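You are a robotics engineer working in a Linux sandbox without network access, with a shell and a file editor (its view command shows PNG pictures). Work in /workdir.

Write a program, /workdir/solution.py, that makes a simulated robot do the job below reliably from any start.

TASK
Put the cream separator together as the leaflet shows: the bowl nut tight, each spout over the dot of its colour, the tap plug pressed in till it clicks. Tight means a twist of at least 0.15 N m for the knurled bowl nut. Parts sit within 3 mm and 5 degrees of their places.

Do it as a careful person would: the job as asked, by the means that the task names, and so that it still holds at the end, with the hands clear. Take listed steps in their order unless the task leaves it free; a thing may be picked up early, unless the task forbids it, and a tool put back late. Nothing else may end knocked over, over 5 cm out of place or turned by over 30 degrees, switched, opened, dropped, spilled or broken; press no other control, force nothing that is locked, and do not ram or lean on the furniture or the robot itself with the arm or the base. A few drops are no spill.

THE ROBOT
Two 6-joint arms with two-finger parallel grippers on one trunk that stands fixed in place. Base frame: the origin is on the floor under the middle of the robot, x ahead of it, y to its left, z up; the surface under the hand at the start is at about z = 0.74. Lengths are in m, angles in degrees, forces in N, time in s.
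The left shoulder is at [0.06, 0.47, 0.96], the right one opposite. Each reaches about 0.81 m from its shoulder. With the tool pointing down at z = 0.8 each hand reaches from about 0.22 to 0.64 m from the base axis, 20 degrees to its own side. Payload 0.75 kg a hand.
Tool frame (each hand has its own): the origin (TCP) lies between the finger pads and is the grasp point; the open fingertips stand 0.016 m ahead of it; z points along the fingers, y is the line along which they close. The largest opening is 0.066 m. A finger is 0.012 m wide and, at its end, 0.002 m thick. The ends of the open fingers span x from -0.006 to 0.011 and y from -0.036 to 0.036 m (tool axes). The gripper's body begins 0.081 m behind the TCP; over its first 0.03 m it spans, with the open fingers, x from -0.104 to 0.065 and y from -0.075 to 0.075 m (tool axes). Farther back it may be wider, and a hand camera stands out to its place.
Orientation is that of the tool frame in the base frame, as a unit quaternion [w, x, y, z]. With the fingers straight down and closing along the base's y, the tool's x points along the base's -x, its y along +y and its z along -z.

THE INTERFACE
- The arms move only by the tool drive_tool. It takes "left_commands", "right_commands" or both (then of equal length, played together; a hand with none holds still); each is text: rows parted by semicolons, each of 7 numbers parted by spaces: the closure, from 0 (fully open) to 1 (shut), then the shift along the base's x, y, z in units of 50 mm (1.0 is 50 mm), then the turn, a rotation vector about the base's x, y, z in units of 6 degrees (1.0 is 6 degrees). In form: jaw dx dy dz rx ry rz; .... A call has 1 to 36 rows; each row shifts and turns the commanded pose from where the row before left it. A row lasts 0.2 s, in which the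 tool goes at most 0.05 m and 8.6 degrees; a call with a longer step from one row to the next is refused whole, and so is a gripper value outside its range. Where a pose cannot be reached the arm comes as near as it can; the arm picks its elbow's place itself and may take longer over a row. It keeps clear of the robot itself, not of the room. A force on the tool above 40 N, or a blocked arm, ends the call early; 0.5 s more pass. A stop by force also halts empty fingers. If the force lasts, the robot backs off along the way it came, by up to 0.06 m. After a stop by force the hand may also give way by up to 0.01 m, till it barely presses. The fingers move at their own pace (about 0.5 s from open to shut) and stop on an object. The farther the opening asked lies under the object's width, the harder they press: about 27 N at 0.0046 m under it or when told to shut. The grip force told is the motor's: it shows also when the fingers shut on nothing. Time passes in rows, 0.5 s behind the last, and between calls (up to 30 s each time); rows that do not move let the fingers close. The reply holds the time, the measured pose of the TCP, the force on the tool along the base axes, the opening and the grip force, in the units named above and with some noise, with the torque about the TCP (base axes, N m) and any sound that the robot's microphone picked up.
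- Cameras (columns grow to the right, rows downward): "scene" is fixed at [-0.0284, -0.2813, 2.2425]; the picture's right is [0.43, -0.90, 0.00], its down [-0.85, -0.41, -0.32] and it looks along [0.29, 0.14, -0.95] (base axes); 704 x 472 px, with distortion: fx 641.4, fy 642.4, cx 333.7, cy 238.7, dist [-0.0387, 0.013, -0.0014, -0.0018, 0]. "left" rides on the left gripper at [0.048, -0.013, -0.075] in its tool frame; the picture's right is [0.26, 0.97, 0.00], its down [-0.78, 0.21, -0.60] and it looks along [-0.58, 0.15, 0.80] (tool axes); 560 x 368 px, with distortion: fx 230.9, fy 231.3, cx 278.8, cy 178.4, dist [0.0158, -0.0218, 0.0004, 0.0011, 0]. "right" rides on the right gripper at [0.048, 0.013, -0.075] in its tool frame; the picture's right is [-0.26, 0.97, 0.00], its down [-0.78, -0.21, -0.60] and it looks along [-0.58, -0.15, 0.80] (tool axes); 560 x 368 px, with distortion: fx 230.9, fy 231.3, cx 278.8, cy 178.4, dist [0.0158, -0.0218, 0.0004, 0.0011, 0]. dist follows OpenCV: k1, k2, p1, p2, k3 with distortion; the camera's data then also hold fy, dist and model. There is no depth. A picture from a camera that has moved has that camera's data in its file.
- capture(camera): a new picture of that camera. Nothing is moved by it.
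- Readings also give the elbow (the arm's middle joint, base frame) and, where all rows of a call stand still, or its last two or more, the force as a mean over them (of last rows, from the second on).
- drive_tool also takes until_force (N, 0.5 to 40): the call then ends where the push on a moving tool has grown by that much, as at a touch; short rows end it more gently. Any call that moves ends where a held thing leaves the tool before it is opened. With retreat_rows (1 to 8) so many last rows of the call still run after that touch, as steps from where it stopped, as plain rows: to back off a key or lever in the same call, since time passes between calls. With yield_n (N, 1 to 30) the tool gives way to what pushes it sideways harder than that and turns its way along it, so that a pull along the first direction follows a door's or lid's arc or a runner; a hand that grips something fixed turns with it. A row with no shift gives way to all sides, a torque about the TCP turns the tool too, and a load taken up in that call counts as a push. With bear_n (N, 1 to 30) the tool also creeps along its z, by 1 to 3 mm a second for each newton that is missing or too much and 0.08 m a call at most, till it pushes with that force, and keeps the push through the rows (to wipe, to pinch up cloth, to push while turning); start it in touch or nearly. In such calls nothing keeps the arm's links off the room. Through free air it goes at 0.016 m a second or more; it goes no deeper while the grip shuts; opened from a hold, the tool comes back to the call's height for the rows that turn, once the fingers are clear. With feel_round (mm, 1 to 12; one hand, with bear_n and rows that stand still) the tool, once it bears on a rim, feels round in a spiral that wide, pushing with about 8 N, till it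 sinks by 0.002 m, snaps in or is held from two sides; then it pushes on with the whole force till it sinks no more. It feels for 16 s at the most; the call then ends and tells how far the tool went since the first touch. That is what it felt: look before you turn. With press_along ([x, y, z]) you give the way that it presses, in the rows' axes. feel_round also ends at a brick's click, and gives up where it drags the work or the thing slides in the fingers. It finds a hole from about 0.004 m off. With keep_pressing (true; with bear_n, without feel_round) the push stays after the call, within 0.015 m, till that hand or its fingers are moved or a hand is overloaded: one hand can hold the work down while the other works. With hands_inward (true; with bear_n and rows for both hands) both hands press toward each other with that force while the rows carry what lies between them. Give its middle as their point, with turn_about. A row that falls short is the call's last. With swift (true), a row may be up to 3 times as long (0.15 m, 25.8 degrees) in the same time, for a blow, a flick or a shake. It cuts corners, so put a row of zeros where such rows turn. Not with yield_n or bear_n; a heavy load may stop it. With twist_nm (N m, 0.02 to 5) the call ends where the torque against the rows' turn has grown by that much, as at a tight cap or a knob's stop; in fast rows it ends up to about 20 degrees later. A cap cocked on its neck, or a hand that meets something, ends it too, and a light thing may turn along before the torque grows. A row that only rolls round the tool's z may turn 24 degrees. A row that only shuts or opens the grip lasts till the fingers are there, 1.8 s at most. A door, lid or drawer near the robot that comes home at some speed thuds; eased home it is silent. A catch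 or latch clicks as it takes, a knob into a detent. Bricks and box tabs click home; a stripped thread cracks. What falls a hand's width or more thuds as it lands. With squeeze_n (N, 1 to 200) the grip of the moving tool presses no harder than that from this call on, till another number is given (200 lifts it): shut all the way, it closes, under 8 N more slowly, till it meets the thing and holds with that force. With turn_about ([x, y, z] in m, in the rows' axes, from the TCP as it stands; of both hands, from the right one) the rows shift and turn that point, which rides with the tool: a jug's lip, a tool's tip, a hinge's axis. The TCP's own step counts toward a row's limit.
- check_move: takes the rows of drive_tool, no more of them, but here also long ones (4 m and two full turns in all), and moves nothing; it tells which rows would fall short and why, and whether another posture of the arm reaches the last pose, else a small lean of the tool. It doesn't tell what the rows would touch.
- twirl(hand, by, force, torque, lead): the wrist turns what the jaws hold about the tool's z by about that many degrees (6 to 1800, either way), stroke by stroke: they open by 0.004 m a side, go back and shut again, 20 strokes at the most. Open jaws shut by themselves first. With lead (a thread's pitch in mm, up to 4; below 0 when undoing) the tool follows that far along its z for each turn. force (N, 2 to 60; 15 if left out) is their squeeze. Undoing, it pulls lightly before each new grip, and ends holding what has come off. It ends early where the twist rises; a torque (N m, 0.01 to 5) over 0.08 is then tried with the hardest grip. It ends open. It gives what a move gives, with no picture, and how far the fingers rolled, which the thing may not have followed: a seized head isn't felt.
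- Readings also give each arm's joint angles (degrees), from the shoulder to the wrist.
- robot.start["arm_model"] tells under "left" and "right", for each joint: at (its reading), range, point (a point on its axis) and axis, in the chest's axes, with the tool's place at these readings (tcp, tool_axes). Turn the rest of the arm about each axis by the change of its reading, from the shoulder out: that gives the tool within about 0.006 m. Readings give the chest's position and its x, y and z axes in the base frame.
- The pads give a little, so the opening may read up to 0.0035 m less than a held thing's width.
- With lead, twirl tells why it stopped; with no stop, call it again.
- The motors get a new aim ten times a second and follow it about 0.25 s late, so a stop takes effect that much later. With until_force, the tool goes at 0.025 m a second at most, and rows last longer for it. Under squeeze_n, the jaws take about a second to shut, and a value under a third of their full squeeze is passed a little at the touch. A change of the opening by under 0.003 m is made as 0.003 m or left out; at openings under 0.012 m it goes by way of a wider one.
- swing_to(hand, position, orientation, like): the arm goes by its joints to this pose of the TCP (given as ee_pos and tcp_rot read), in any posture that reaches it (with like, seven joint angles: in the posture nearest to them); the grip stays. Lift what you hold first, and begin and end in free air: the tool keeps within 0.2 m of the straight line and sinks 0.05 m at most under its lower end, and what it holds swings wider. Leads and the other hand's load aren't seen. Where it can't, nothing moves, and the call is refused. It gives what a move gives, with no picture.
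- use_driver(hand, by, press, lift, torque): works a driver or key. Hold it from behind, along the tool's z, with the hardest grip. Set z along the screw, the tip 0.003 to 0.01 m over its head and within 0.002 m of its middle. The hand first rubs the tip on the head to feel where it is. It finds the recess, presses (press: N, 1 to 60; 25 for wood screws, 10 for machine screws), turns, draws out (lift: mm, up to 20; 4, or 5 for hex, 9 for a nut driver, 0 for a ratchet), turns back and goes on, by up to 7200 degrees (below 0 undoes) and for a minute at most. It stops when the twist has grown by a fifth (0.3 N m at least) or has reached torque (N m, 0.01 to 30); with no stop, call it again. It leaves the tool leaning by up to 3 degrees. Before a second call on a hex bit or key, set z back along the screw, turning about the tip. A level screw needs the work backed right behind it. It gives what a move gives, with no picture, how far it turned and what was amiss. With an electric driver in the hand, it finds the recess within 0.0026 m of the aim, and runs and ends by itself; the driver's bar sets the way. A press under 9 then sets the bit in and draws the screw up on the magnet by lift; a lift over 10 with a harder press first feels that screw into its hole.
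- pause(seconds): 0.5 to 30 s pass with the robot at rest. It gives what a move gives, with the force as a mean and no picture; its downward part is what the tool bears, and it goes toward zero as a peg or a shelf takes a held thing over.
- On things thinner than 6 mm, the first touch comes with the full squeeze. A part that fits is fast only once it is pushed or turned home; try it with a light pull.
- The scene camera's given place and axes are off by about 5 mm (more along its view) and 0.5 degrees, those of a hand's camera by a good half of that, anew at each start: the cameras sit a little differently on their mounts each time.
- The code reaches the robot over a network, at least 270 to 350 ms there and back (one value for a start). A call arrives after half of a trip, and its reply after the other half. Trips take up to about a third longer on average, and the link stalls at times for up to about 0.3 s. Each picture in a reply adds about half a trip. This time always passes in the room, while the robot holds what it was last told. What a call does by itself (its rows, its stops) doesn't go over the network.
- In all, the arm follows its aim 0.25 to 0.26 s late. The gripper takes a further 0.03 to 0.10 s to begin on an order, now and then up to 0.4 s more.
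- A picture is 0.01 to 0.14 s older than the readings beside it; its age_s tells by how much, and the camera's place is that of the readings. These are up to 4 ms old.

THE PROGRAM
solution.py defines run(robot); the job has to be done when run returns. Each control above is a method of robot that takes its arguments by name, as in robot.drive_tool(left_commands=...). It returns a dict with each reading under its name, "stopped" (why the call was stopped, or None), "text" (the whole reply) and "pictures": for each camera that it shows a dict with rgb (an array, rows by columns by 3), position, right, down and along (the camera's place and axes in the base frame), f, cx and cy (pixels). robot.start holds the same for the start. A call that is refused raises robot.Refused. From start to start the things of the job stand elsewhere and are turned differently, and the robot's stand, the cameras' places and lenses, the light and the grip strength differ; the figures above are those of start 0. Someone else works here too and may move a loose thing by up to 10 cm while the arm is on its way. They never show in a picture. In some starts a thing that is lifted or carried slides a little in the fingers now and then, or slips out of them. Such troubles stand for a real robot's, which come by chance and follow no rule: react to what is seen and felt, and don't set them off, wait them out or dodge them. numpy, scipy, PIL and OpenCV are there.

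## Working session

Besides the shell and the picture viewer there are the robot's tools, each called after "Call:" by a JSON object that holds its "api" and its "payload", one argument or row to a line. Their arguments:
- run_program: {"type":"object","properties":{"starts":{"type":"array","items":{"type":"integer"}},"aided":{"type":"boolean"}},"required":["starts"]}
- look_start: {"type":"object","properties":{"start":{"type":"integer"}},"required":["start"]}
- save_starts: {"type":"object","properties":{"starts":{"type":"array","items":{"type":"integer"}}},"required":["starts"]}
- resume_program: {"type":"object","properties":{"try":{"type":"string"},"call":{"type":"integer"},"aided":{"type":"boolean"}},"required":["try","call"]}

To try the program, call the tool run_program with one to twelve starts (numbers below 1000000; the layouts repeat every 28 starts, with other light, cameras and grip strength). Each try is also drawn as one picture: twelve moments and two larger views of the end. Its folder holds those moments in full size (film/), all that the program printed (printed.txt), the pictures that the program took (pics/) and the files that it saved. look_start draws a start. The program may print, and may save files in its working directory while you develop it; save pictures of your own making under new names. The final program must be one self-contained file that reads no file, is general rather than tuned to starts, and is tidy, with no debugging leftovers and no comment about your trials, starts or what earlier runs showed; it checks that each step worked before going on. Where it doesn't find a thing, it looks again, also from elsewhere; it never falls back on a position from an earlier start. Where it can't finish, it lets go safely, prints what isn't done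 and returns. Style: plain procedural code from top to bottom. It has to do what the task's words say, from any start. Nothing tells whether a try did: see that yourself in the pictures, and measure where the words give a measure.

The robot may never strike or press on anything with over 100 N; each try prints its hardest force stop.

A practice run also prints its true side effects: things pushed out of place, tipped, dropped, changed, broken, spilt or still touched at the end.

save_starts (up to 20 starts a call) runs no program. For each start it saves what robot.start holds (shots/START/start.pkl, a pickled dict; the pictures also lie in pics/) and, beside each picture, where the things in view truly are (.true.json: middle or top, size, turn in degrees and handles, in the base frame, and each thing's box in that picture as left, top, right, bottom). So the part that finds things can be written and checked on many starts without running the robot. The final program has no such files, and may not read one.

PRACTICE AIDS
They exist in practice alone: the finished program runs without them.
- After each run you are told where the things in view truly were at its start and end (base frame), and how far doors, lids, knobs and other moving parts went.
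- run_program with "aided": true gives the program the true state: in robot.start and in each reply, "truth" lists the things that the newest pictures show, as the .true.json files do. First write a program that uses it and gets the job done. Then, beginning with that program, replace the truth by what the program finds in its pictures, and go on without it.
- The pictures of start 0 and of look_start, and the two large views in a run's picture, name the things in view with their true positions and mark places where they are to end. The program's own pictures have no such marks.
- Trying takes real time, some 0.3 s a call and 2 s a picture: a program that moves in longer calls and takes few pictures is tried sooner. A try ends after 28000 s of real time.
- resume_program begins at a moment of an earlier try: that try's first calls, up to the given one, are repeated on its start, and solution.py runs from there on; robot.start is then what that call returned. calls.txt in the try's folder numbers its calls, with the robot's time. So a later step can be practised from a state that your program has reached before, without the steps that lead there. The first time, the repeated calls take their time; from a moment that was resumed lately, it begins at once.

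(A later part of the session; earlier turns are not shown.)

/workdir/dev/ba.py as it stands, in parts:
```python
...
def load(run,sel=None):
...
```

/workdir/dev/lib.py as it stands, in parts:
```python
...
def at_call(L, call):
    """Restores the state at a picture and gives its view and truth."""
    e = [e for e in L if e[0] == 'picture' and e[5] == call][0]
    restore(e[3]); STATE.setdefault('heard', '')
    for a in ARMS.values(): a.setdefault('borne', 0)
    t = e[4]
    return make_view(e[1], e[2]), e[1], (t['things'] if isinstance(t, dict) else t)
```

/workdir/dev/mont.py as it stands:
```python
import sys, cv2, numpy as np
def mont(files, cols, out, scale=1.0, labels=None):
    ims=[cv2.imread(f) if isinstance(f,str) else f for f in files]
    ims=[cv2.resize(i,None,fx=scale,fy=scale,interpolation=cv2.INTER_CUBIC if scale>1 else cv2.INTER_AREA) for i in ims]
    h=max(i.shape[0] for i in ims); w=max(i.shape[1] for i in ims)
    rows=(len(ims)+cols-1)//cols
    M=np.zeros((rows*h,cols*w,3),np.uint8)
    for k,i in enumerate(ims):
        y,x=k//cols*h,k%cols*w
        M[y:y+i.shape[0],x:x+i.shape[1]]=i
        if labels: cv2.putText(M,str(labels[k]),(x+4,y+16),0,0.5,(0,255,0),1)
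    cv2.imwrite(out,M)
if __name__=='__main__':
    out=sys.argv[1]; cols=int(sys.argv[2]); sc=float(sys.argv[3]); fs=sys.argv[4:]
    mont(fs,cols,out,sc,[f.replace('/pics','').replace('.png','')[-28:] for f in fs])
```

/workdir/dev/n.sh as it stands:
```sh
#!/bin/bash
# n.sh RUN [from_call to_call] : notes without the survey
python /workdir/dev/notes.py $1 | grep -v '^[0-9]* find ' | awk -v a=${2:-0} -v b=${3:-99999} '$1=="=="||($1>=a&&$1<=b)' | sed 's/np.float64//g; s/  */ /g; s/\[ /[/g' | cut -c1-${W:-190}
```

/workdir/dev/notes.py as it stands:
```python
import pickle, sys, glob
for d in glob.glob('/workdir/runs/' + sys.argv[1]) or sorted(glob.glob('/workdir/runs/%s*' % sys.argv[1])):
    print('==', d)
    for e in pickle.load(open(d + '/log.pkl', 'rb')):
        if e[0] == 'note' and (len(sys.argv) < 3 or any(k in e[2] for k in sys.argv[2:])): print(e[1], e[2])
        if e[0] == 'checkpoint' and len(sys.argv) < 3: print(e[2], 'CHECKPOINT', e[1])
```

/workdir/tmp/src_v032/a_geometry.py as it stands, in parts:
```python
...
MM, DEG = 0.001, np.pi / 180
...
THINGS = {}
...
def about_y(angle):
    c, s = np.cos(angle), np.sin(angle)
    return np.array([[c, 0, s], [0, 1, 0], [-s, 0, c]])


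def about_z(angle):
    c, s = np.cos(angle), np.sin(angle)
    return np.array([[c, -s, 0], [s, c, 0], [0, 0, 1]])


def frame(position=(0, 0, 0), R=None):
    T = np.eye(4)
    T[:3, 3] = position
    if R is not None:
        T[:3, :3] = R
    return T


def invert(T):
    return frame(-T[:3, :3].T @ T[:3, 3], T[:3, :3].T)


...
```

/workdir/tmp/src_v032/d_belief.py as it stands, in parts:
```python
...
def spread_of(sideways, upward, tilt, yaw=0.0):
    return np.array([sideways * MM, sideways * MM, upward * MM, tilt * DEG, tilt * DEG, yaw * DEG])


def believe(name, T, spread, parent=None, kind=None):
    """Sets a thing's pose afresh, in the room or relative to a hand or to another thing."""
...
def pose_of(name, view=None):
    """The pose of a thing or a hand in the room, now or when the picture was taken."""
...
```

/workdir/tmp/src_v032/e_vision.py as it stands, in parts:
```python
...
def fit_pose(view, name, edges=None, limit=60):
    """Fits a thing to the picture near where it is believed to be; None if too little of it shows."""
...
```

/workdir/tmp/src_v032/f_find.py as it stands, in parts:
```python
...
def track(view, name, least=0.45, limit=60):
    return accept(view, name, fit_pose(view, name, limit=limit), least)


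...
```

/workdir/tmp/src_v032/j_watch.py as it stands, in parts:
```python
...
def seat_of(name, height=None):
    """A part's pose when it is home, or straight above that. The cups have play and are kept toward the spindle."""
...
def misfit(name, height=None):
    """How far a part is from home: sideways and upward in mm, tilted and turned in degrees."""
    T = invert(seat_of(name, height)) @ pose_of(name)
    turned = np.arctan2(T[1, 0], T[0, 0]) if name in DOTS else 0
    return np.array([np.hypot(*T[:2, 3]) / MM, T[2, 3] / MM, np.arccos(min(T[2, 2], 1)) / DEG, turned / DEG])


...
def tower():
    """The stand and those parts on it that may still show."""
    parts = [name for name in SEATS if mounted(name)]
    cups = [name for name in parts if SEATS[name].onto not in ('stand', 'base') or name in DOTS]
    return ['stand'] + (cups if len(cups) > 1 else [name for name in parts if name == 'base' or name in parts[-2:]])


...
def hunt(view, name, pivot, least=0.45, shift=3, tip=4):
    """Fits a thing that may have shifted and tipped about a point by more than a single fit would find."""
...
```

```bash
cd /workdir; W=150 dev/n.sh 032_start64 | awk '/plan ring/{f=1} f' | grep -v -E "take look|CHECK|down to|sight|post" | head -60
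```

```text
48 plan ring left 55 6.13
56 closed [0.2 -0.1 -0.4] after [0.6 -0.1 -0.3] width 3.80 33.00
63 watch r ring 0.72 [0.65, 0.56] [2.8 97.8 0.5 0. ] [3.7 97.3 0.5 0. ]
67 watch r ring 0.62 [0.64, 0.63] [2.8 6.2 0.6 0. ] [2.8 5.5 0.8 0. ]
69 watch r ring 0.72 [0.64, 0.68] [0.7 5.7 0.1 0. ] [1.1 5.2 0.5 0. ]
72 inspect r ring 0.63 [0.65, 0.62] [1.6 -0.5 1.3 0. ]
72 DONE fit the ring [('sealing ri', [0.455, -0.151], [0.832, 0.842], 1.0, 3)]
72 plan disc 1 left 55 4.05
80 closed [1.3 -0.7 0.5] after [1.7 -0.6 0.9] width 57.20 33.10
86 watch r disc 1 0.46 [0.6, 0.61, 0.7] [0.5 90.9 1.3 0. ] [1.7 91.7 0.9 0. ]
90 watch r disc 1 0.60 [0.61, 0.62, 0.7] [1.9 52.9 0.5 0. ] [1.9 53.5 0.4 0. ]
96 watch r disc 1 0.68 [0.66, 0.53, 0.54] [1.1 9.8 0.4 0. ] [1.2 9.6 0.3 0. ]
99 inspect r disc 1 0.64 [0.62, 0.57, None] [0.6 2.9 3.5 0. ]
100 inspect l disc 1 0.70 [0.78, 0.48, None] [0.9 2.8 4.2 0. ]
100 TROUBLE fit_part ('disc 1',) it does not sit right 
105 inspect l disc 1 0.82 [0.76, 0.54, None] [2.4 2.3 4.5 0. ]
106 inspect r disc 1 0.60 [0.63, 0.57, None] [1.1 2.7 4.5 0. ]
106 plan disc 1 right 20 3.39
114 closed [-0.1 -0.5 -1.5] after [-0.2 -1. -1.7] width 57.50 31.00
115 TROUBLE fit_part ('disc 1',) stopped in row 7 (right hand): the held thing left the tool; the commanded pose is now the measured one 
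123 inspect l disc 1 0.59 [0.69, 0.69, 0.47] [1.5 1.9 0.3 0. ]
123 DONE fit the disc 1 []
123 plan disc 2 left 55 4.83
132 closed [-0.8 0.6 1.8] after [-1.1 0.8 1.9] width 57.20 32.90
140 watch r disc 2 0.53 [0.61, None, None, 0.46] [3.6 90.2 0.8 0. ] [5.1 90.9 1.9 0. ]
144 watch r disc 2 0.60 [0.57, None, None, None] [1.3 50.6 0.6 0. ] [0.8 51.3 0.2 0. ]
149 watch r disc 2 0.74 [0.6, 0.47, None, None] [0.5 14.2 0.3 0. ] [0.9 13.8 0.6 0. ]
152 inspect r disc 2 0.70 [0.62, 0.5, None] [2.5 3.1 4.5 0. ]
153 inspect l disc 2 0.57 [0.78, 0.56, None] [3. 2.7 5.1 0. ]
153 TROUBLE fit_part ('disc 2',) it does not sit right 
158 inspect l disc 2 0.80 [0.81, 0.58, None] [2.5 2.2 6.6 0. ]
159 inspect r disc 2 0.58 [0.58, 0.48, None] [2.6 2.6 6.9 0. ]
159 plan disc 2 right 10 2.52
169 closed [-0.3 0.6 -0.6] after [1.3 0.7 0.8] width 57.50 32.70
175 watch l disc 2 None [0.66, 0.73, 0.57, None] [1.5 90.6 0.2 0. ] [1.5 90.7 0.2 0. ]
179 watch l disc 2 0.61 [0.68, 0.79, 0.61, None] [1. 52.8 0.2 0. ] [1. 53. 0.3 0. ]
182 watch l disc 2 0.65 [0.7, 0.74, 0.5, None] [0.7 36.9 0.5 0. ] [0.3 37.5 1. 0. ]
184 watch l disc 2 0.63 [0.71, 0.77, 0.56, None] [1.1 51.9 0.3 0. ] [1.3 52. 0.3 0. ]
189 watch l disc 2 0.68 [0.68, 0.74, 0.54, None] [0.4 14.8 0.3 0. ] [0.7 15.1 0.6 0. ]
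191 watch l disc 2 0.62 [0.68, 0.8, 0.54, None] [0.2 52.8 0.2 0. ] [0.7 52.6 0.5 0. ]
196 watch l disc 2 0.68 [0.69, 0.76, 0.58, None] [0.6 14.6 0.1 0. ] [0.6 14.2 0.6 0. ]
199 inspect l disc 2 0.60 [0.67, 0.7, None] [0.7 3.2 0.3 0. ]
200 inspect r disc 2 0.61 [0.71, 0.51, None] [1.6 3.1 1.3 0. ]
200 TROUBLE fit_part ('disc 2',) it does not sit right 
205 inspect l disc 2 0.63 [0.66, 0.7, None] [1.4 3.2 1. 0. ]
206 inspect r disc 2 0.56 [0.73, 0.51, None] [0.4 3.3 1.6 0. ]
206 plan disc 2 right 20 1.95
212 closed [-0.3 -0.3 -1.3] after [0.1 -1.5 -1.6] width 58.60 33.20
217 watch hunts 0.71
217 watch l disc 2 0.71 [0.69, 0.7, 0.58, None] [0.6 91.7 0.2 0. ] [7.2 89.7 0.7 0. ]
221 watch l disc 2 0.49 [0.69, 0.74, 0.57, None] [6. 55. 0.4 0. ] [6.1 55.4 0.2 0. ]
226 watch l disc 2 0.64 [0.72, 0.65, 0.49, None] [0.5 13.6 0.3 0. ] [0.8 13.2 1.2 0. ]
229 inspect l disc 2 0.60 [0.72, 0.69, None] [0.1 2.8 1.6 0. ]
230 inspect r disc 2 0.75 [0.67, 0.54, None] [3.7 2. 6.9 0. ]
230 TROUBLE fit_part ('disc 2',) it does not sit right 
235 inspect l disc 2 0.59 [0.71, 0.73, None] [0.7 3. 2.1 0. ]
236 inspect r disc 2 0.76 [0.66, 0.53, None] [3.6 2. 6.8 0. ]
236 plan disc 2 right 25 2.74
245 closed [-0.5 -0.2 -1.5] after [-0.4 -0.3 0.2] width 58.60 32.90
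250 watch l disc 2 None [0.72, 0.62, 0.53, None] [1.7 88.8 0.6 0. ] [1.7 88.8 0.6 0. ]
```

```bash
cd /workdir; cat > dev/t70.py <<'P'
# ring hung or flat: hypothesis test on logged inspections
exec(open('/workdir/dev/lib.py').read())
def note(*w): pass
for d in sys.argv[1:]:
    L=pickle.load(open(d+'/log.pkl','rb'))
    for e in L:
        if e[0]=='note' and re.match(r'inspect . ring',e[2]) if (re:=__import__('re')) else 0:
            try: view,hand,truth=at_call(L,e[1])
            except Exception: continue
            t=[x for x in truth or [] if 'sealing' in x['name']]
            if not t: continue
            h=t[0]['size'][2]*1000 if 'size' in t[0] else -1
            for n in tower():
                if n!='ring': track(view,n)
            res=[]; seat=invert(pose_of('stand'))@seat_of('ring')
            for az in [None]+list(np.arange(12)*30*DEG):
                T=seat if az is None else seat@frame(R=about_z(az))@frame([-1.4*MM,0,1.6*MM],about_y(-3.3*DEG))
                believe('ring',T,spread_of(0.8 if az is None else 0.5,0.3,0.3),'stand')
                f=fit_pose(view,'ring'); res.append(f['quality'] if f else 0)
            believe('ring',seat,spread_of(1.5,1.5,1.5),'stand'); f=hunt(view,'ring',THINGS['ring']['T'][:3,3],0.45,1.5,3)
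            print(d[-11:],e[1],hand[0],'H %.0f'%h,'flat %.2f hung %.2f  diff %+.2f'%(res[0],max(res[1:]),max(res[1:])-res[0]),'hunt',f and round(float(f['quality']),2),misfit('ring')[:3].round(1),'| old',e[2].split('] [')[-1][:16],flush=True)
P
(OMP_NUM_THREADS=1 timeout 550 python dev/t70.py runs/031_* runs/028_* > tmp/a.txt 2>&1 &  OMP_NUM_THREADS=1 timeout 550 python dev/t70.py runs/032_* runs/027_* > tmp/b.txt 2>&1; wait); cat tmp/a.txt tmp/b.txt | grep -v "028_start41 \(9\|10\|11\)" | sort -k5,5n | cut -c1-130
```

```text
027_start28 70 r H 5 flat 0.55 hung 0.57  diff +0.02 hunt 0.58 [2.5 1.3 0.5] | old 1.3 0.6 0.5 0. ]
027_start32 73 r H 5 flat 0.75 hung 0.88  diff +0.13 hunt 0.92 [0.9 2.1 2.7] | old 0.4 2.3 0.8 0. ]
027_start33 78 r H 5 flat 0.81 hung 0.66  diff -0.15 hunt 0.83 [1.3 0.9 0.2] | old 0.9 0.7 0.3 0. ]
027_start36 187 r H 5 flat 0.82 hung 0.70  diff -0.12 hunt 0.85 [1.4 1.1 0.1] | old 0.9 0.8 0.2 0. ]
027_start38 102 r H 5 flat 0.72 hung 0.66  diff -0.06 hunt 0.76 [1.9 1.2 0.2] | old 1.1 0.7 0.3 0. ]
027_start41 70 r H 5 flat 0.55 hung 0.52  diff -0.03 hunt 0.58 [1.8 0.5 0.8] | old 1.6 0.5 1.  0. ]
027_start46 67 r H 5 flat 0.66 hung 0.62  diff -0.04 hunt 0.7 [1.2 0.6 0.4] | old 0.8 0.4 0.5 0. ]
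027_start51 69 r H 5 flat 0.67 hung 0.79  diff +0.13 hunt 0.84 [2.2 2.3 2.2] | old  1.9 -0.8  0.2  
027_start52 74 r H 5 flat 0.65 hung 0.57  diff -0.08 hunt 0.72 [2.6 1.9 0.1] | old 1.8 1.4 0.2 0. ]
027_start53 75 r H 5 flat 0.66 hung 0.57  diff -0.09 hunt 0.67 [2.6 1.  0.3] | old 1.4 0.3 0.4 0. ]
027_start54 123 r H 5 flat 0.79 hung 0.88  diff +0.08 hunt 0.91 [1.  1.9 2.3] | old 0.5 1.7 2.1 0. ]
027_start54 89 r H 5 flat 0.60 hung 0.89  diff +0.29 hunt 0.9 [0.3 2.3 3.5] | old 1.5 4.  1.7 0. ]
027_start54 91 l H 5 flat 0.60 hung 0.77  diff +0.17 hunt 0.79 [2.2 2.8 3.2] | old 2.  2.5 3.3 0. ]
027_start54 96 l H 5 flat 0.53 hung 0.75  diff +0.22 hunt 0.79 [2.3 2.9 3.1] | old 2.  2.5 3.  0. ]
027_start54 97 r H 5 flat 0.61 hung 0.89  diff +0.28 hunt 0.9 [0.4 2.2 3.4] | old 1.4 1.7 3.2 0. ]
027_start55 70 r H 5 flat 0.73 hung 0.85  diff +0.12 hunt 0.9 [1.6 2.4 2.4] | old 1.1 2.  2.2 0. ]
028_start29 69 r H 5 flat 0.76 hung 0.65  diff -0.12 hunt 0.8 [1.8 1.2 0. ] | old 1.3 0.9 0.1 0. ]
028_start31 73 r H 5 flat 0.76 hung 0.63  diff -0.13 hunt 0.81 [1.5 1.1 0.1] | old 0.8 0.8 0.3 0. ]
028_start33 78 r H 5 flat 0.81 hung 0.66  diff -0.15 hunt 0.83 [1.7 1.  0.2] | old 1.1 0.7 0.3 0. ]
028_start34 74 r H 5 flat 0.67 hung 0.77  diff +0.11 hunt 0.84 [2. 3. 3.] | old 1.1 2.6 0.7 0. ]
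028_start36 131 r H 5 flat 0.68 hung 0.88  diff +0.20 hunt 0.9 [0.4 2.4 3.1] | old 1.1 2.2 2.1 0. ]
028_start37 100 r H 5 flat 0.73 hung 0.60  diff -0.13 hunt 0.75 [1.3 0.8 0.4] | old 0.8 0.5 0.5 0. ]
028_start39 100 r H 5 flat 0.54 hung 0.53  diff -0.02 hunt 0.61 [1.8 0.4 0.6] | old  1.1 -0.1  0.7  
028_start41 81 r H 5 flat 0.45 hung 0.64  diff +0.19 hunt 0.67 [3.9 2.8 2.6] | old  6.1 -3.1  3.4  
028_start41 83 l H 5 flat 0.68 hung 0.83  diff +0.15 hunt 0.85 [1.  1.8 3.1] | old 1.  1.7 3.1 0. ]
028_start41 88 l H 5 flat 0.69 hung 0.84  diff +0.15 hunt 0.86 [0.9 1.5 3. ] | old 0.7 1.1 2.9 0. ]
028_start41 89 r H 5 flat 0.40 hung 0.63  diff +0.23 hunt 0.66 [3.2 2.2 2.8] | old 0.6 0.6 3.1 0. ]
028_start44 74 r H 5 flat 0.72 hung 0.64  diff -0.08 hunt 0.79 [2.8 1.8 0.2] | old 1.9 1.4 0.3 0. ]
028_start47 68 r H 5 flat 0.71 hung 0.61  diff -0.10 hunt 0.77 [2.5 1.4 0.2] | old 1.5 0.9 0.3 0. ]
028_start51 69 r H 5 flat 0.78 hung 0.67  diff -0.12 hunt 0.83 [2.4 1.3 0. ] | old 1.7 0.9 0.2 0. ]
028_start55 88 r H 5 flat 0.78 hung 0.65  diff -0.13 hunt 0.8 [1.2 0.9 0.3] | old 0.9 0.8 0.3 0. ]
031_start28 81 r H 5 flat 0.66 hung 0.59  diff -0.08 hunt 0.71 [1.5 0.8 0.4] | old 1.2 0.5 0.5 0. ]
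031_start32 81 r H 5 flat 0.81 hung 0.65  diff -0.16 hunt 0.83 [1.5 1.  0.1] | old 1.  0.8 0.2 0. ]
031_start33 145 r H 5 flat 0.81 hung 0.67  diff -0.13 hunt 0.83 [1.1 0.9 0.2] | old 0.8 0.7 0.3 0. ]
031_start35 77 r H 5 flat 0.61 hung 0.75  diff +0.14 hunt 0.79 [2.5 2.2 1.9] | old  1.9 -0.8  1.9  
031_start39 78 r H 5 flat 0.47 hung 0.55  diff +0.08 hunt 0.58 [2.8 0.3 5. ] | old  5.6 -2.3  6.   
031_start39 80 l H 5 flat 0.63 hung 0.78  diff +0.15 hunt 0.79 [1.1 2.3 2.8] | old 1.2 2.4 2.8 0. ]
031_start39 85 l H 5 flat 0.63 hung 0.78  diff +0.15 hunt 0.8 [1.1 2.3 2.7] | old 0.7 1.7 2.3 0. ]
031_start40 70 r H 5 flat 0.77 hung 0.67  diff -0.11 hunt 0.81 [1.5 1.  0.1] | old 0.9 0.7 0.1 0. ]
031_start41 101 r H 5 flat 0.61 hung 0.54  diff -0.07 hunt 0.62 [1.8 0.3 0.6] | old 1.3 0.  0.6 0. ]
031_start41 73 r H 5 flat 0.47 hung 0.64  diff +0.17 hunt 0.68 [4.4 2.6 3.4] | old  5.5 -3.2  3.6  
031_start41 75 l H 5 flat 0.61 hung 0.82  diff +0.21 hunt 0.84 [1.1 1.7 4. ] | old 1.3 2.  4.2 0. ]
031_start41 80 l H 5 flat 0.60 hung 0.82  diff +0.22 hunt 0.84 [1.  1.4 3.9] | old 0.9 1.1 3.8 0. ]
031_start41 81 r H 5 flat 0.33 hung 0.64  diff +0.31 hunt 0.7 [4.2 2.4 3.4] | old 1.1 0.6 3.9 0. ]
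031_start45 128 l H 5 flat 0.61 hung 0.87  diff +0.26 hunt 0.9 [0.5 2.5 3.2] | old 1.3 2.5 1.5 0. ]
031_start45 91 r H 5 flat 0.64 hung 0.76  diff +0.12 hunt 0.82 [1.3 3.7 3.3] | old 0.8 2.4 2.5 0. ]
031_start45 93 l H 5 flat 0.64 hung 0.83  diff +0.19 hunt 0.83 [1.5 2.3 3.1] | old 1.1 1.8 2.5 0. ]
031_start45 98 l H 5 flat 0.62 hung 0.82  diff +0.21 hunt 0.84 [1.2 2.1 3.1] | old 1.1 1.9 2.8 0. ]
031_start45 99 r H 5 flat 0.64 hung 0.76  diff +0.12 hunt 0.82 [1.  3.4 3.3] | old 1.1 1.8 2.7 0. ]
031_start52 74 r H 5 flat 0.69 hung 0.64  diff -0.05 hunt 0.74 [2.8 1.5 0.1] | old 1.9 1.  0.4 0. ]
031_start53 147 r H 5 flat 0.63 hung 0.59  diff -0.04 hunt 0.67 [1.5 0.7 0.5] | old 0.9 0.3 0.6 0. ]
031_start55 110 r H 5 flat 0.76 hung 0.63  diff -0.14 hunt 0.8 [2.  1.4 0.1] | old 1.4 1.1 0.1 0. ]
032_start56 83 r H 5 flat 0.78 hung 0.65  diff -0.13 hunt 0.78 [1.1 0.5 0.3] | old 0.9 0.4 0.5 0. ]
032_start60 74 r H 5 flat 0.72 hung 0.64  diff -0.08 hunt 0.73 [1.2 0.7 0.3] | old 0.8 0.4 0.2 0. ]
032_start61 90 r H 5 flat 0.72 hung 0.64  diff -0.08 hunt 0.76 [2.4 1.4 0.1] | old 1.5 0.9 0.3 0. ]
032_start63 77 r H 5 flat 0.65 hung 0.85  diff +0.20 hunt 0.85 [1.  2.  2.6] | old 0.7 1.9 2.  0. ]
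032_start64 72 r H 5 flat 0.60 hung 0.69  diff +0.09 hunt 0.72 [2.8 2.9 2.8] | old  1.6 -0.5  1.3  
032_start66 69 r H 5 flat 0.83 hung 0.66  diff -0.17 hunt 0.84 [0.8 0.8 0.2] | old 0.6 0.7 0.1 0. ]
032_start69 74 r H 5 flat 0.78 hung 0.65  diff -0.14 hunt 0.83 [2.2 1.5 0.2] | old 1.5 1.2 0.1 0. ]
032_start73 76 r H 5 flat 0.83 hung 0.68  diff -0.15 hunt 0.83 [0.7 0.7 0.2] | old 0.6 0.6 0.2 0. ]
032_start80 71 r H 5 flat 0.69 hung 0.64  diff -0.06 hunt 0.76 [2.9 2.  0.4] | old 2.  1.5 0.2 0. ]
032_start81 78 r H 5 flat 0.73 hung 0.64  diff -0.09 hunt 0.79 [2.3 1.4 0.2] | old 1.1 0.7 0.1 0. ]
032_start82 73 r H 5 flat 0.75 hung 0.85  diff +0.10 hunt 0.89 [0.9 2.3 2.5] | old 0.8 2.5 0.8 0. ]
```

```bash
cd /workdir && wc -l src/* && cat src/l_check* && cat src/j_watch*
```

```text
   134 src/a_geometry.py
    76 src/b_arm.py
    51 src/c_shapes.py
   132 src/d_belief.py
   372 src/e_vision.py
   286 src/f_find.py
   267 src/g_room.py
   110 src/h_plan.py
    92 src/i_survey.py
   155 src/j_watch.py
   314 src/k_handle.py
   159 src/l_check.py
   134 src/m_nut.py
   110 src/n_job.py
    30 src/z_run.py
  2422 total
# ---------------------------------------------------------------- checking and setting right

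FORK = 0.04


def is_home(name, height):
    """Whether a part sits in its place. Till it is pressed, the plug stands loosely in the tap."""
    off, above, tilt, _ = misfit(name, height)
    limits = {'ring': (2.6, 2.6, 2.3), 'float': (2.8, 4, 5), 'plug': (4, 6, 9)}.get(name, (2.8, 2, 3))
    return mounted(name) and (np.abs([off, above, tilt]) < limits).all()


def inspect(name, hands=('left', 'right'), height=None):
    """Measures a part that has been let go on the machine, from both sides where there is any doubt; is it home?"""
    below = pose_of(SEATS[name].onto)
    T = frame(below[:3, 3], turn(np.cross(pose_of('stand')[:3, 2], below[:3, 2]))) @ frame(-below[:3, 3]) @ seat_of(name, height)
    believe(name, invert(pose_of('stand')) @ T, spread_of(1.5, 1.5, 1.5, 4 if name in DOTS else 0), 'stand')
    loosen_cups()
    seen = False
    for hand in hands:
        face_seat(hand, name)
        view = view_machine(hand, name)
        fit = name in DOTS and fit_pipe(view, name, 0.55) or track(view, name, 0.55) or hunt(view, name, THINGS[name]['T'][:3, 3], 0.45, 4, 6)
        seen = seen or fit is not None
        note('inspect', hand[0], name, fit and fit['quality'], view['fits'], misfit(name))  #dbg
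        if seen and is_home(name, height):
            break
    THINGS[name]['lost'] = not seen
    return is_home(name, height)


def fit_pipe(view, name, least=0.4):
    """Measures a spout with its turn, helped by its colour where it has swung far; None if the pipe does not show."""
    thing, start = THINGS[name], THINGS[name]['T']
    loosen_turn(name, 3 * DEG, start[:3, 3])
    swung, sureness = pipe_yaw(view, name, pose_of(name), 100)
    for yaw in [swung, 0] if sureness > 0.55 else [0]:
        thing['T'] = start @ frame(R=about_z(yaw))
        fit = fit_pose(view, name)
        note('pipe', view['hand'][0], name, yaw / DEG, float(sureness), fit and (round(float(fit['quality']), 2), len(fit['outlying']), round(float(fit['outlying'].sum()), 1)))  #dbg
        if fit and len(fit['outlying']) > 14 and fit['outlying'].mean() > 0.5 and accept(view, name, fit, least):
            note('turned', name, misfit(name))  #dbg
            return fit


def see_pipe(hand, name):
    return fit_pipe(view_machine(hand, name), name)


def seek_pipe(hands, name):
    """Measures a spout's turn from where the hands are, else from wherever its pipe shows best."""
    for hand, reach in itertools.product(hands, (None, 0.03, 0.11)):
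        if reach:
            take_post(hand, carry(pose_of(name), [0.06, 0, 0.03]), reach, lambda view: pipe_merit(view, name))
        if pipe_merit(blank_view(hand, ARMS[hand]['q'], ARMS[hand]['width']), name) > 4.7 and see_pipe(hand, name):
            return True
    return False


def measure_spout(name):
    """How many degrees a spout is off its dot. It is looked at first from the side that it points to."""
    demand(seek_pipe(sorted(SIDE, key=lambda hand: -SIDE[hand] * DOTS[name][1]), name), 'the pipe of the %s does not show' % name)
    return misfit(name)[3]


def orbit(hand, axis, grip, start, end, drop=0.0, pace=8 * DEG, **options):
    """Leads a grip round an upright axis from one angle to another."""
    parts = eased(int(abs(end - start) / pace) + 2)
    path = [readings_for(hand, axis @ frame(-part * drop * UP, about_z(start + part * (end - start))) @ grip) for part in parts]
    demand(all(q is not None for q in path), 'the arm cannot reach there')
    return follow(hand, path, **options)


def turn_spout(name, goal):
    """Straddles a spout's pipe with open fingers and pushes it with one of them toward an angle from its dot."""
    axis, turned, best = seat_of(name), misfit(name)[3] * DEG, (np.inf,)
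    for hand, tilt, aside, step in itertools.product(SIDE, range(0, 81, 10), np.array([0, -25, 25]) * DEG, (40 * DEG, 15 * DEG)):
        R = leaning(np.pi + aside, tilt * DEG)
        fork = frame(carry(SHAPES[name][1]['place'], 0.104 * UP) - R @ [PAD_X, 0, 8 * MM], R)
        play = np.sign(turned) * (FORK / 2 * np.cos(aside) - 9 * MM * abs(np.sin(aside)) - 7 * MM) / 0.11
        end = turned - np.clip(turned - goal, -step, step)
        poses = [axis @ frame(R=about_z(yaw)) @ fork for yaw in np.linspace(turned, end - play, 3)]
        cost = visit_costs(hand, [name], poses, 0.005, FORK).max() + abs(aside) / (15 * DEG) + abs(end - goal) / (10 * DEG)
        best = min(best, (cost, hand, fork, end, play), key=lambda choice: choice[0])
    demand(best[0] < np.inf, 'no hand reaches the pipe of the ' + name)
    _, hand, fork, end, play = best
    T = axis @ frame(R=about_z(turned)) @ fork
    note('turn spout', name, hand, turned / DEG, end / DEG, play / DEG, best[0])  #dbg
    ARMS[hand]['jaw'] = 1 - FORK / OPENING
    make_way(hand, [backed(T, 0.045), T, axis @ frame(R=about_z(end - play)) @ fork])
    travel(hand, backed(T, 0.045))
    see_pipe(hand, name)
    axis, turned = seat_of(name), misfit(name)[3] * DEG
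    glide(hand, axis @ frame(R=about_z(turned)) @ fork, 0.008)
    start, stop = turned, end - play
    for _ in range(3):
        reply = orbit(hand, axis, fork, start, stop, 0, 2 * DEG, free=False)
        demand(not reply['stopped'], reply['stopped'])
        THINGS[name]['T'] = THINGS[name]['T'] @ frame(R=about_z(end - misfit(name)[3] * DEG))
        loosen_cups()
        short = end - misfit(name)[3] * DEG if see_pipe(hand, name) else 0
        if not 1.5 * DEG < -short * np.sign(play) < 8 * DEG:
            break
        start, stop = stop, stop + short
    orbit(hand, axis, fork, stop, stop + 0.7 * play, 0, 2 * DEG, free=False)
    glide(hand, backed(tool_pose(hand), 0.045), 0.01)


def set_spouts():
    """Turns the spouts that are on the machine over their dots. The lower one takes the upper one along."""
    for attempt in range(8):
        turns = {name: measure_spout(name) for name in DOTS if mounted(name)}
        astray = [name for name in turns if abs(turns[name]) > 3.4 + 0.1 * attempt]
        if not astray:
            return
        apart = turns['blue spout'] - list(turns.values())[-1]
        turn_spout(astray[0], apart / 2 * DEG if abs(apart) < 4 and 'blue spout' in astray else 0)
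        demand(inspect(list(filter(mounted, CUPS))[-1]), 'a cup has jumped out of its seat')
    raise RuntimeError('a spout stays off its dot')


def clicked():
    return 'snap' in STATE['heard'] or 'click' in STATE['heard']


def press_plug():
    """Presses on the plug's head with shut fingertips, harder by steps and keeping it upright, till it clicks."""
    if clicked():
        return
    believe('plug', invert(pose_of('stand')) @ seat_of('plug'), spread_of(0.8, 1, 1.5), 'stand')
    head, best = lambda: carry(pose_of('plug'), 0.082 * UP), (np.inf,)
    for hand, tilt, aside in itertools.product(SIDE, range(10, 61, 10), np.array([0, -20, 20]) * DEG):
        R = leaning(np.arctan2(*(head() - shoulder(hand))[1::-1]) + aside, tilt * DEG)
        cost = visit_costs(hand, ['plug'], [frame(head() - R @ FINGERTIP, R)], 0.03, 0)[0] + (tilt / 40) ** 2 + abs(aside) / (20 * DEG)
        best = min(best, (cost, hand, R), key=lambda choice: choice[0])
    demand(best[0] < np.inf, 'no hand reaches the plug')
    _, hand, R = best
    over = lambda height: frame(head() + height * UP - R @ FINGERTIP, R)
    note('press with', hand, best[0], float(np.arccos(-R[2, 2]) / DEG))  #dbg
    ARMS[hand]['jaw'] = 1.0
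    make_way(hand, [over(0.03), over(0)])
    travel(hand, over(0.03))
    demand(track(view_machine(hand, 'plug'), 'plug'), 'the plug does not stand in the tap')
    glide(hand, over(6 * MM), 0.008)
    settle(hand, over(6 * MM), FINGERTIP, 2 * MM, 3 * MM)
    sink(hand, over(0))
    q, touch, shift = ARMS[hand]['q'], carry(tool_pose(hand), FINGERTIP), np.zeros(3)
    for force in range(5, 58, 4):
        reply = press(hand, q, touch, force, shift)
        drift = carry(tool_pose(hand), FINGERTIP) - touch
        note('press', force, drift / MM, reply[hand + '_contact_force'], reply['stopped'], STATE['heard'])  #dbg
        if reply['stopped'] or clicked() or np.abs(drift).max() > 10 * MM:
            break
        shift -= 0.7 * drift * [1, 1, 0]
    lift_off(hand)
    demand(clicked(), 'the plug does not click')
    demand(inspect('tank'), 'a cup has jumped out of its seat')


# ---------------------------------------------------------------- watching the machine

# What a part goes onto; how high over the table its foot is when it is home, when it clears the machine,
# when it begins to fit and when it is let go; and how far off centre it may then be. All in mm.
Seat = collections.namedtuple('Seat', 'onto home clear entry release slack')
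SEATS = {'base': Seat('stand', 88, 126, 112, 90.5, 2.5), 'ring': Seat('base', 92.8, 187, 99, 98, 1.2),
         **{name: Seat('base', 98 + 4 * index, 187, 151, 110 + 4 * index, 3) for index, name in enumerate(DISCS)},
         'top disc': Seat('base', 122, 187, 151, 130, 3), 'hood': Seat('base', 97.8, 187, 128, 100.5, 2.5),
         'nut': Seat('base', 173, 189, 177, 176.2, 1.1), 'blue spout': Seat('stand', 89, 190, 97, 93.5, 2.5),
         'yellow spout': Seat('blue spout', 139, 190, 147, 148.5, 1.1), 'chamber': Seat('yellow spout', 173, 194, 181, 182, 1.1),
         'float': Seat('chamber', 184, 230, 190, 187, 1.8), 'tank': Seat('chamber', 211, 234, 219, 220.5, 1.1),
         'plug': Seat('tank', 223, 305, 237, 229, 2.5)}
CUPS = ['blue spout', 'yellow spout', 'chamber', 'tank']


def seat_of(name, height=None):
    """A part's pose when it is home, or straight above that. The cups have play and are kept toward the spindle."""
    stand, seat = pose_of('stand'), SEATS[name]
    below = pose_of(seat.onto)[:3, 3]
    rise = (seat.home if height is None else height) - (SEATS[seat.onto].home if seat.onto in SEATS else 0)
    inward = np.clip(stand[:2, 3] - below[:2], -0.4 * MM, 0.4 * MM) * (name in CUPS)
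    yaw = np.arctan2(DOTS[name][1], DOTS[name][0]) if name in DOTS else 0
    return frame(below + np.r_[inward, rise * MM], stand[:3, :3] @ about_z(yaw))


def misfit(name, height=None):
    """How far a part is from home: sideways and upward in mm, tilted and turned in degrees."""
    T = invert(seat_of(name, height)) @ pose_of(name)
    turned = np.arctan2(T[1, 0], T[0, 0]) if name in DOTS else 0
    return np.array([np.hypot(*T[:2, 3]) / MM, T[2, 3] / MM, np.arccos(min(T[2, 2], 1)) / DEG, turned / DEG])


def mounted(name):
    return known(name) and THINGS[name]['parent'] == 'stand'


def tower():
    """The stand and those parts on it that may still show."""
    parts = [name for name in SEATS if mounted(name)]
    cups = [name for name in parts if SEATS[name].onto not in ('stand', 'base') or name in DOTS]
    return ['stand'] + (cups if len(cups) > 1 else [name for name in parts if name == 'base' or name in parts[-2:]])


def shown_edges(view, name, T):
    """The edge points of a thing at the pose T that a view would show, in the thing's own frame."""
    seen = invert(camera_pose(view)) @ T
    points = visible_edges(view, THINGS[name]['kind'], seen, 8.0)[0]
    return points[uncovered(view, name, carry(seen, points))]


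def pipe_merit(view, name, T=None):
    points = shown_edges(view, name, pose_of(name) if T is None else T)
    return np.log((np.hypot(points[:, 0], points[:, 1]) > 0.08).sum() + 2) + 0.5 * np.log(len(points) + 5)


def seat_merit(view, name):
    """How much a view shows of a part's seat, of the machine below it and of the spouts' pipes."""
    below = sum(len(shown_edges(view, part, pose_of(part))) for part in tower() if part != name)
    pipes = sum(pipe_merit(view, spout) for spout in DOTS if mounted(spout))
    pipes += 2 * pipe_merit(view, name, seat_of(name, SEATS[name].entry)) if name in DOTS else 0
    return np.log(len(shown_edges(view, name, seat_of(name))) + 5) + 0.6 * np.log(below + 20) + 0.2 * pipes


def take_post(hand, middle, size, merit, busy=()):
    """Sends a hand where its view of a place has most merit, clear of the other hand and its poses of work."""
    other = other_hand(hand)
    busy_joints = [ARMS[other]['q']] + [q for q in (readings_for(other, T) for T in busy) if q is not None]
    ahead = np.arctan2(*(middle - shoulder(hand))[1::-1])
    posts = [tool_pose(hand)] if ARMS[hand]['jaw'] == 0 else []
    stays, ARMS[hand]['jaw'], choices = len(posts), 0.0, []
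    for distance, tilt, azimuth in itertools.product((0.17, 0.23), (42, 26, 10, 58), (0, -25, 25, -55, 55)):
        R = leaning(ahead + azimuth * DEG, tilt * DEG)
        posts.append(frame(middle - R @ carry(camera_mount(hand), (distance + size) * np.array([0, -0.24, 0.97])), R))
    for index, T in enumerate(posts):
        if index - stays in (15, 20) and len(choices) > 4:
            break
        q = readings_for(hand, T)
        if posture_cost(q) < np.inf and arm_room(hand, [q])[0] > 0.02 and arms_apart(hand, [q], busy_joints)[0] > 0.026:
            view = blank_view(hand, q)
            view['other_hand'] = (busy[0] if busy else tool_pose(other)), view['other_hand'][1]
            choices.append((merit(view) - 0.15 * posture_cost(q) + 0.35 * (index < stays), index))
    for _, index in sorted(choices, reverse=True):
        if index < stays:
            return
        if arch(hand, readings_for(hand, posts[index]))[1] < 6 * MM:
            note('post', hand, index, len(choices))  #dbg
            return travel(hand, posts[index])
    note('no post', hand)  #dbg
    park(hand)


def face_seat(hand, name, busy=()):
    size = max(footprint(name)[1], footprint(SEATS[name].onto)[1])
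    take_post(hand, seat_of(name)[:3, 3] + 0.02 * UP, size, lambda view: seat_merit(view, name), busy)


def loosen(name, spread, pivot=None):
    """Allows for a thing having shifted by so much, and turned about a point, since it was last seen."""
    thing = THINGS[name]
    steps = np.eye(6) if pivot is None else step_twists(np.eye(3), pivot - thing['T'][:3, 3])
    STATE['P'][np.ix_(thing['slot'], thing['slot'])] += steps * np.square(spread) @ steps.T


def loosen_turn(name, angle, pivot):
    """Allows for a held thing having swung about a line through a point, along its own axis."""
    thing = THINGS[name]
    step = step_twists(np.eye(3), pivot - thing['T'][:3, 3])[:, 3:] @ thing['T'][:3, 2] * angle
    STATE['P'][np.ix_(thing['slot'], thing['slot'])] += np.outer(step, step)


def loosen_cups():
    """Whatever touches the cups may slide them within their play and spin them."""
    for level, name in enumerate(filter(mounted, CUPS), 1):
        loosen(name, spread_of(0.45 * np.sqrt(level), 0.1, 0.1, 3 if name in DOTS else 0))


def hunt(view, name, pivot, least=0.45, shift=3, tip=4):
    """Fits a thing that may have shifted and tipped about a point by more than a single fit would find."""
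    thing, start = THINGS[name], THINGS[name]['T']
    steps = step_twists(np.eye(3), pivot - start[:3, 3]) * np.repeat([shift * MM, tip * DEG], 3)
    loosen(name, np.repeat([1.2 * MM, 1.5 * DEG], 3), pivot)
    best = -np.inf, start
    for index, guess in enumerate(np.random.default_rng(0).normal(size=(60, 6)) @ steps.T):
        thing['T'] = nudged(start, guess) if index % 3 == 2 or 0 < index < 20 else nudged(best[1], 0.5 * guess * (index > 0))
        fit = fit_pose(view, name)
        if fit is not None and fit['shown'] > 0.2:
            T = thing['T'] @ invert(fit['prior']) @ fit['T']
            strayed = np.linalg.norm(np.linalg.solve(steps, difference(T, start)))
            best = max(best, (fit['quality'] - 0.015 * strayed, T), key=lambda trial: trial[0])
    thing['T'] = best[1] if best[0] > least - 0.03 else start
    loosen(name, np.repeat([2 * MM, 2 * DEG], 3), pivot)
    return track(view, name, least, 1)


def view_machine(hand, skip=None):
    """Takes a picture and measures in it what shows of the machine."""
    view = photograph(hand)
    fits = [track(view, name) for name in tower() if name != skip]
    view['fits'] = [f and round(float(f['quality']), 2) for f in fits]  #dbg
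    return view


def watch(hand, name):
    """Measures a part against the machine in one picture."""
    before = misfit(name)  #dbg
    view = view_machine(hand, name)
    fit = fit_pose(view, name)
    if fit and fit['count'] > 100 and fit['quality'] < 0.4:
        fit = hunt(view, name, THINGS[name]['T'][:3, 3], 0.5, 5)
        note('watch hunts', fit and fit['quality'])  #dbg
    else:
        fit = accept(view, name, fit, 0.4)
    note('watch', hand[0], name, fit and fit['quality'], view['fits'], before, misfit(name))  #dbg
```

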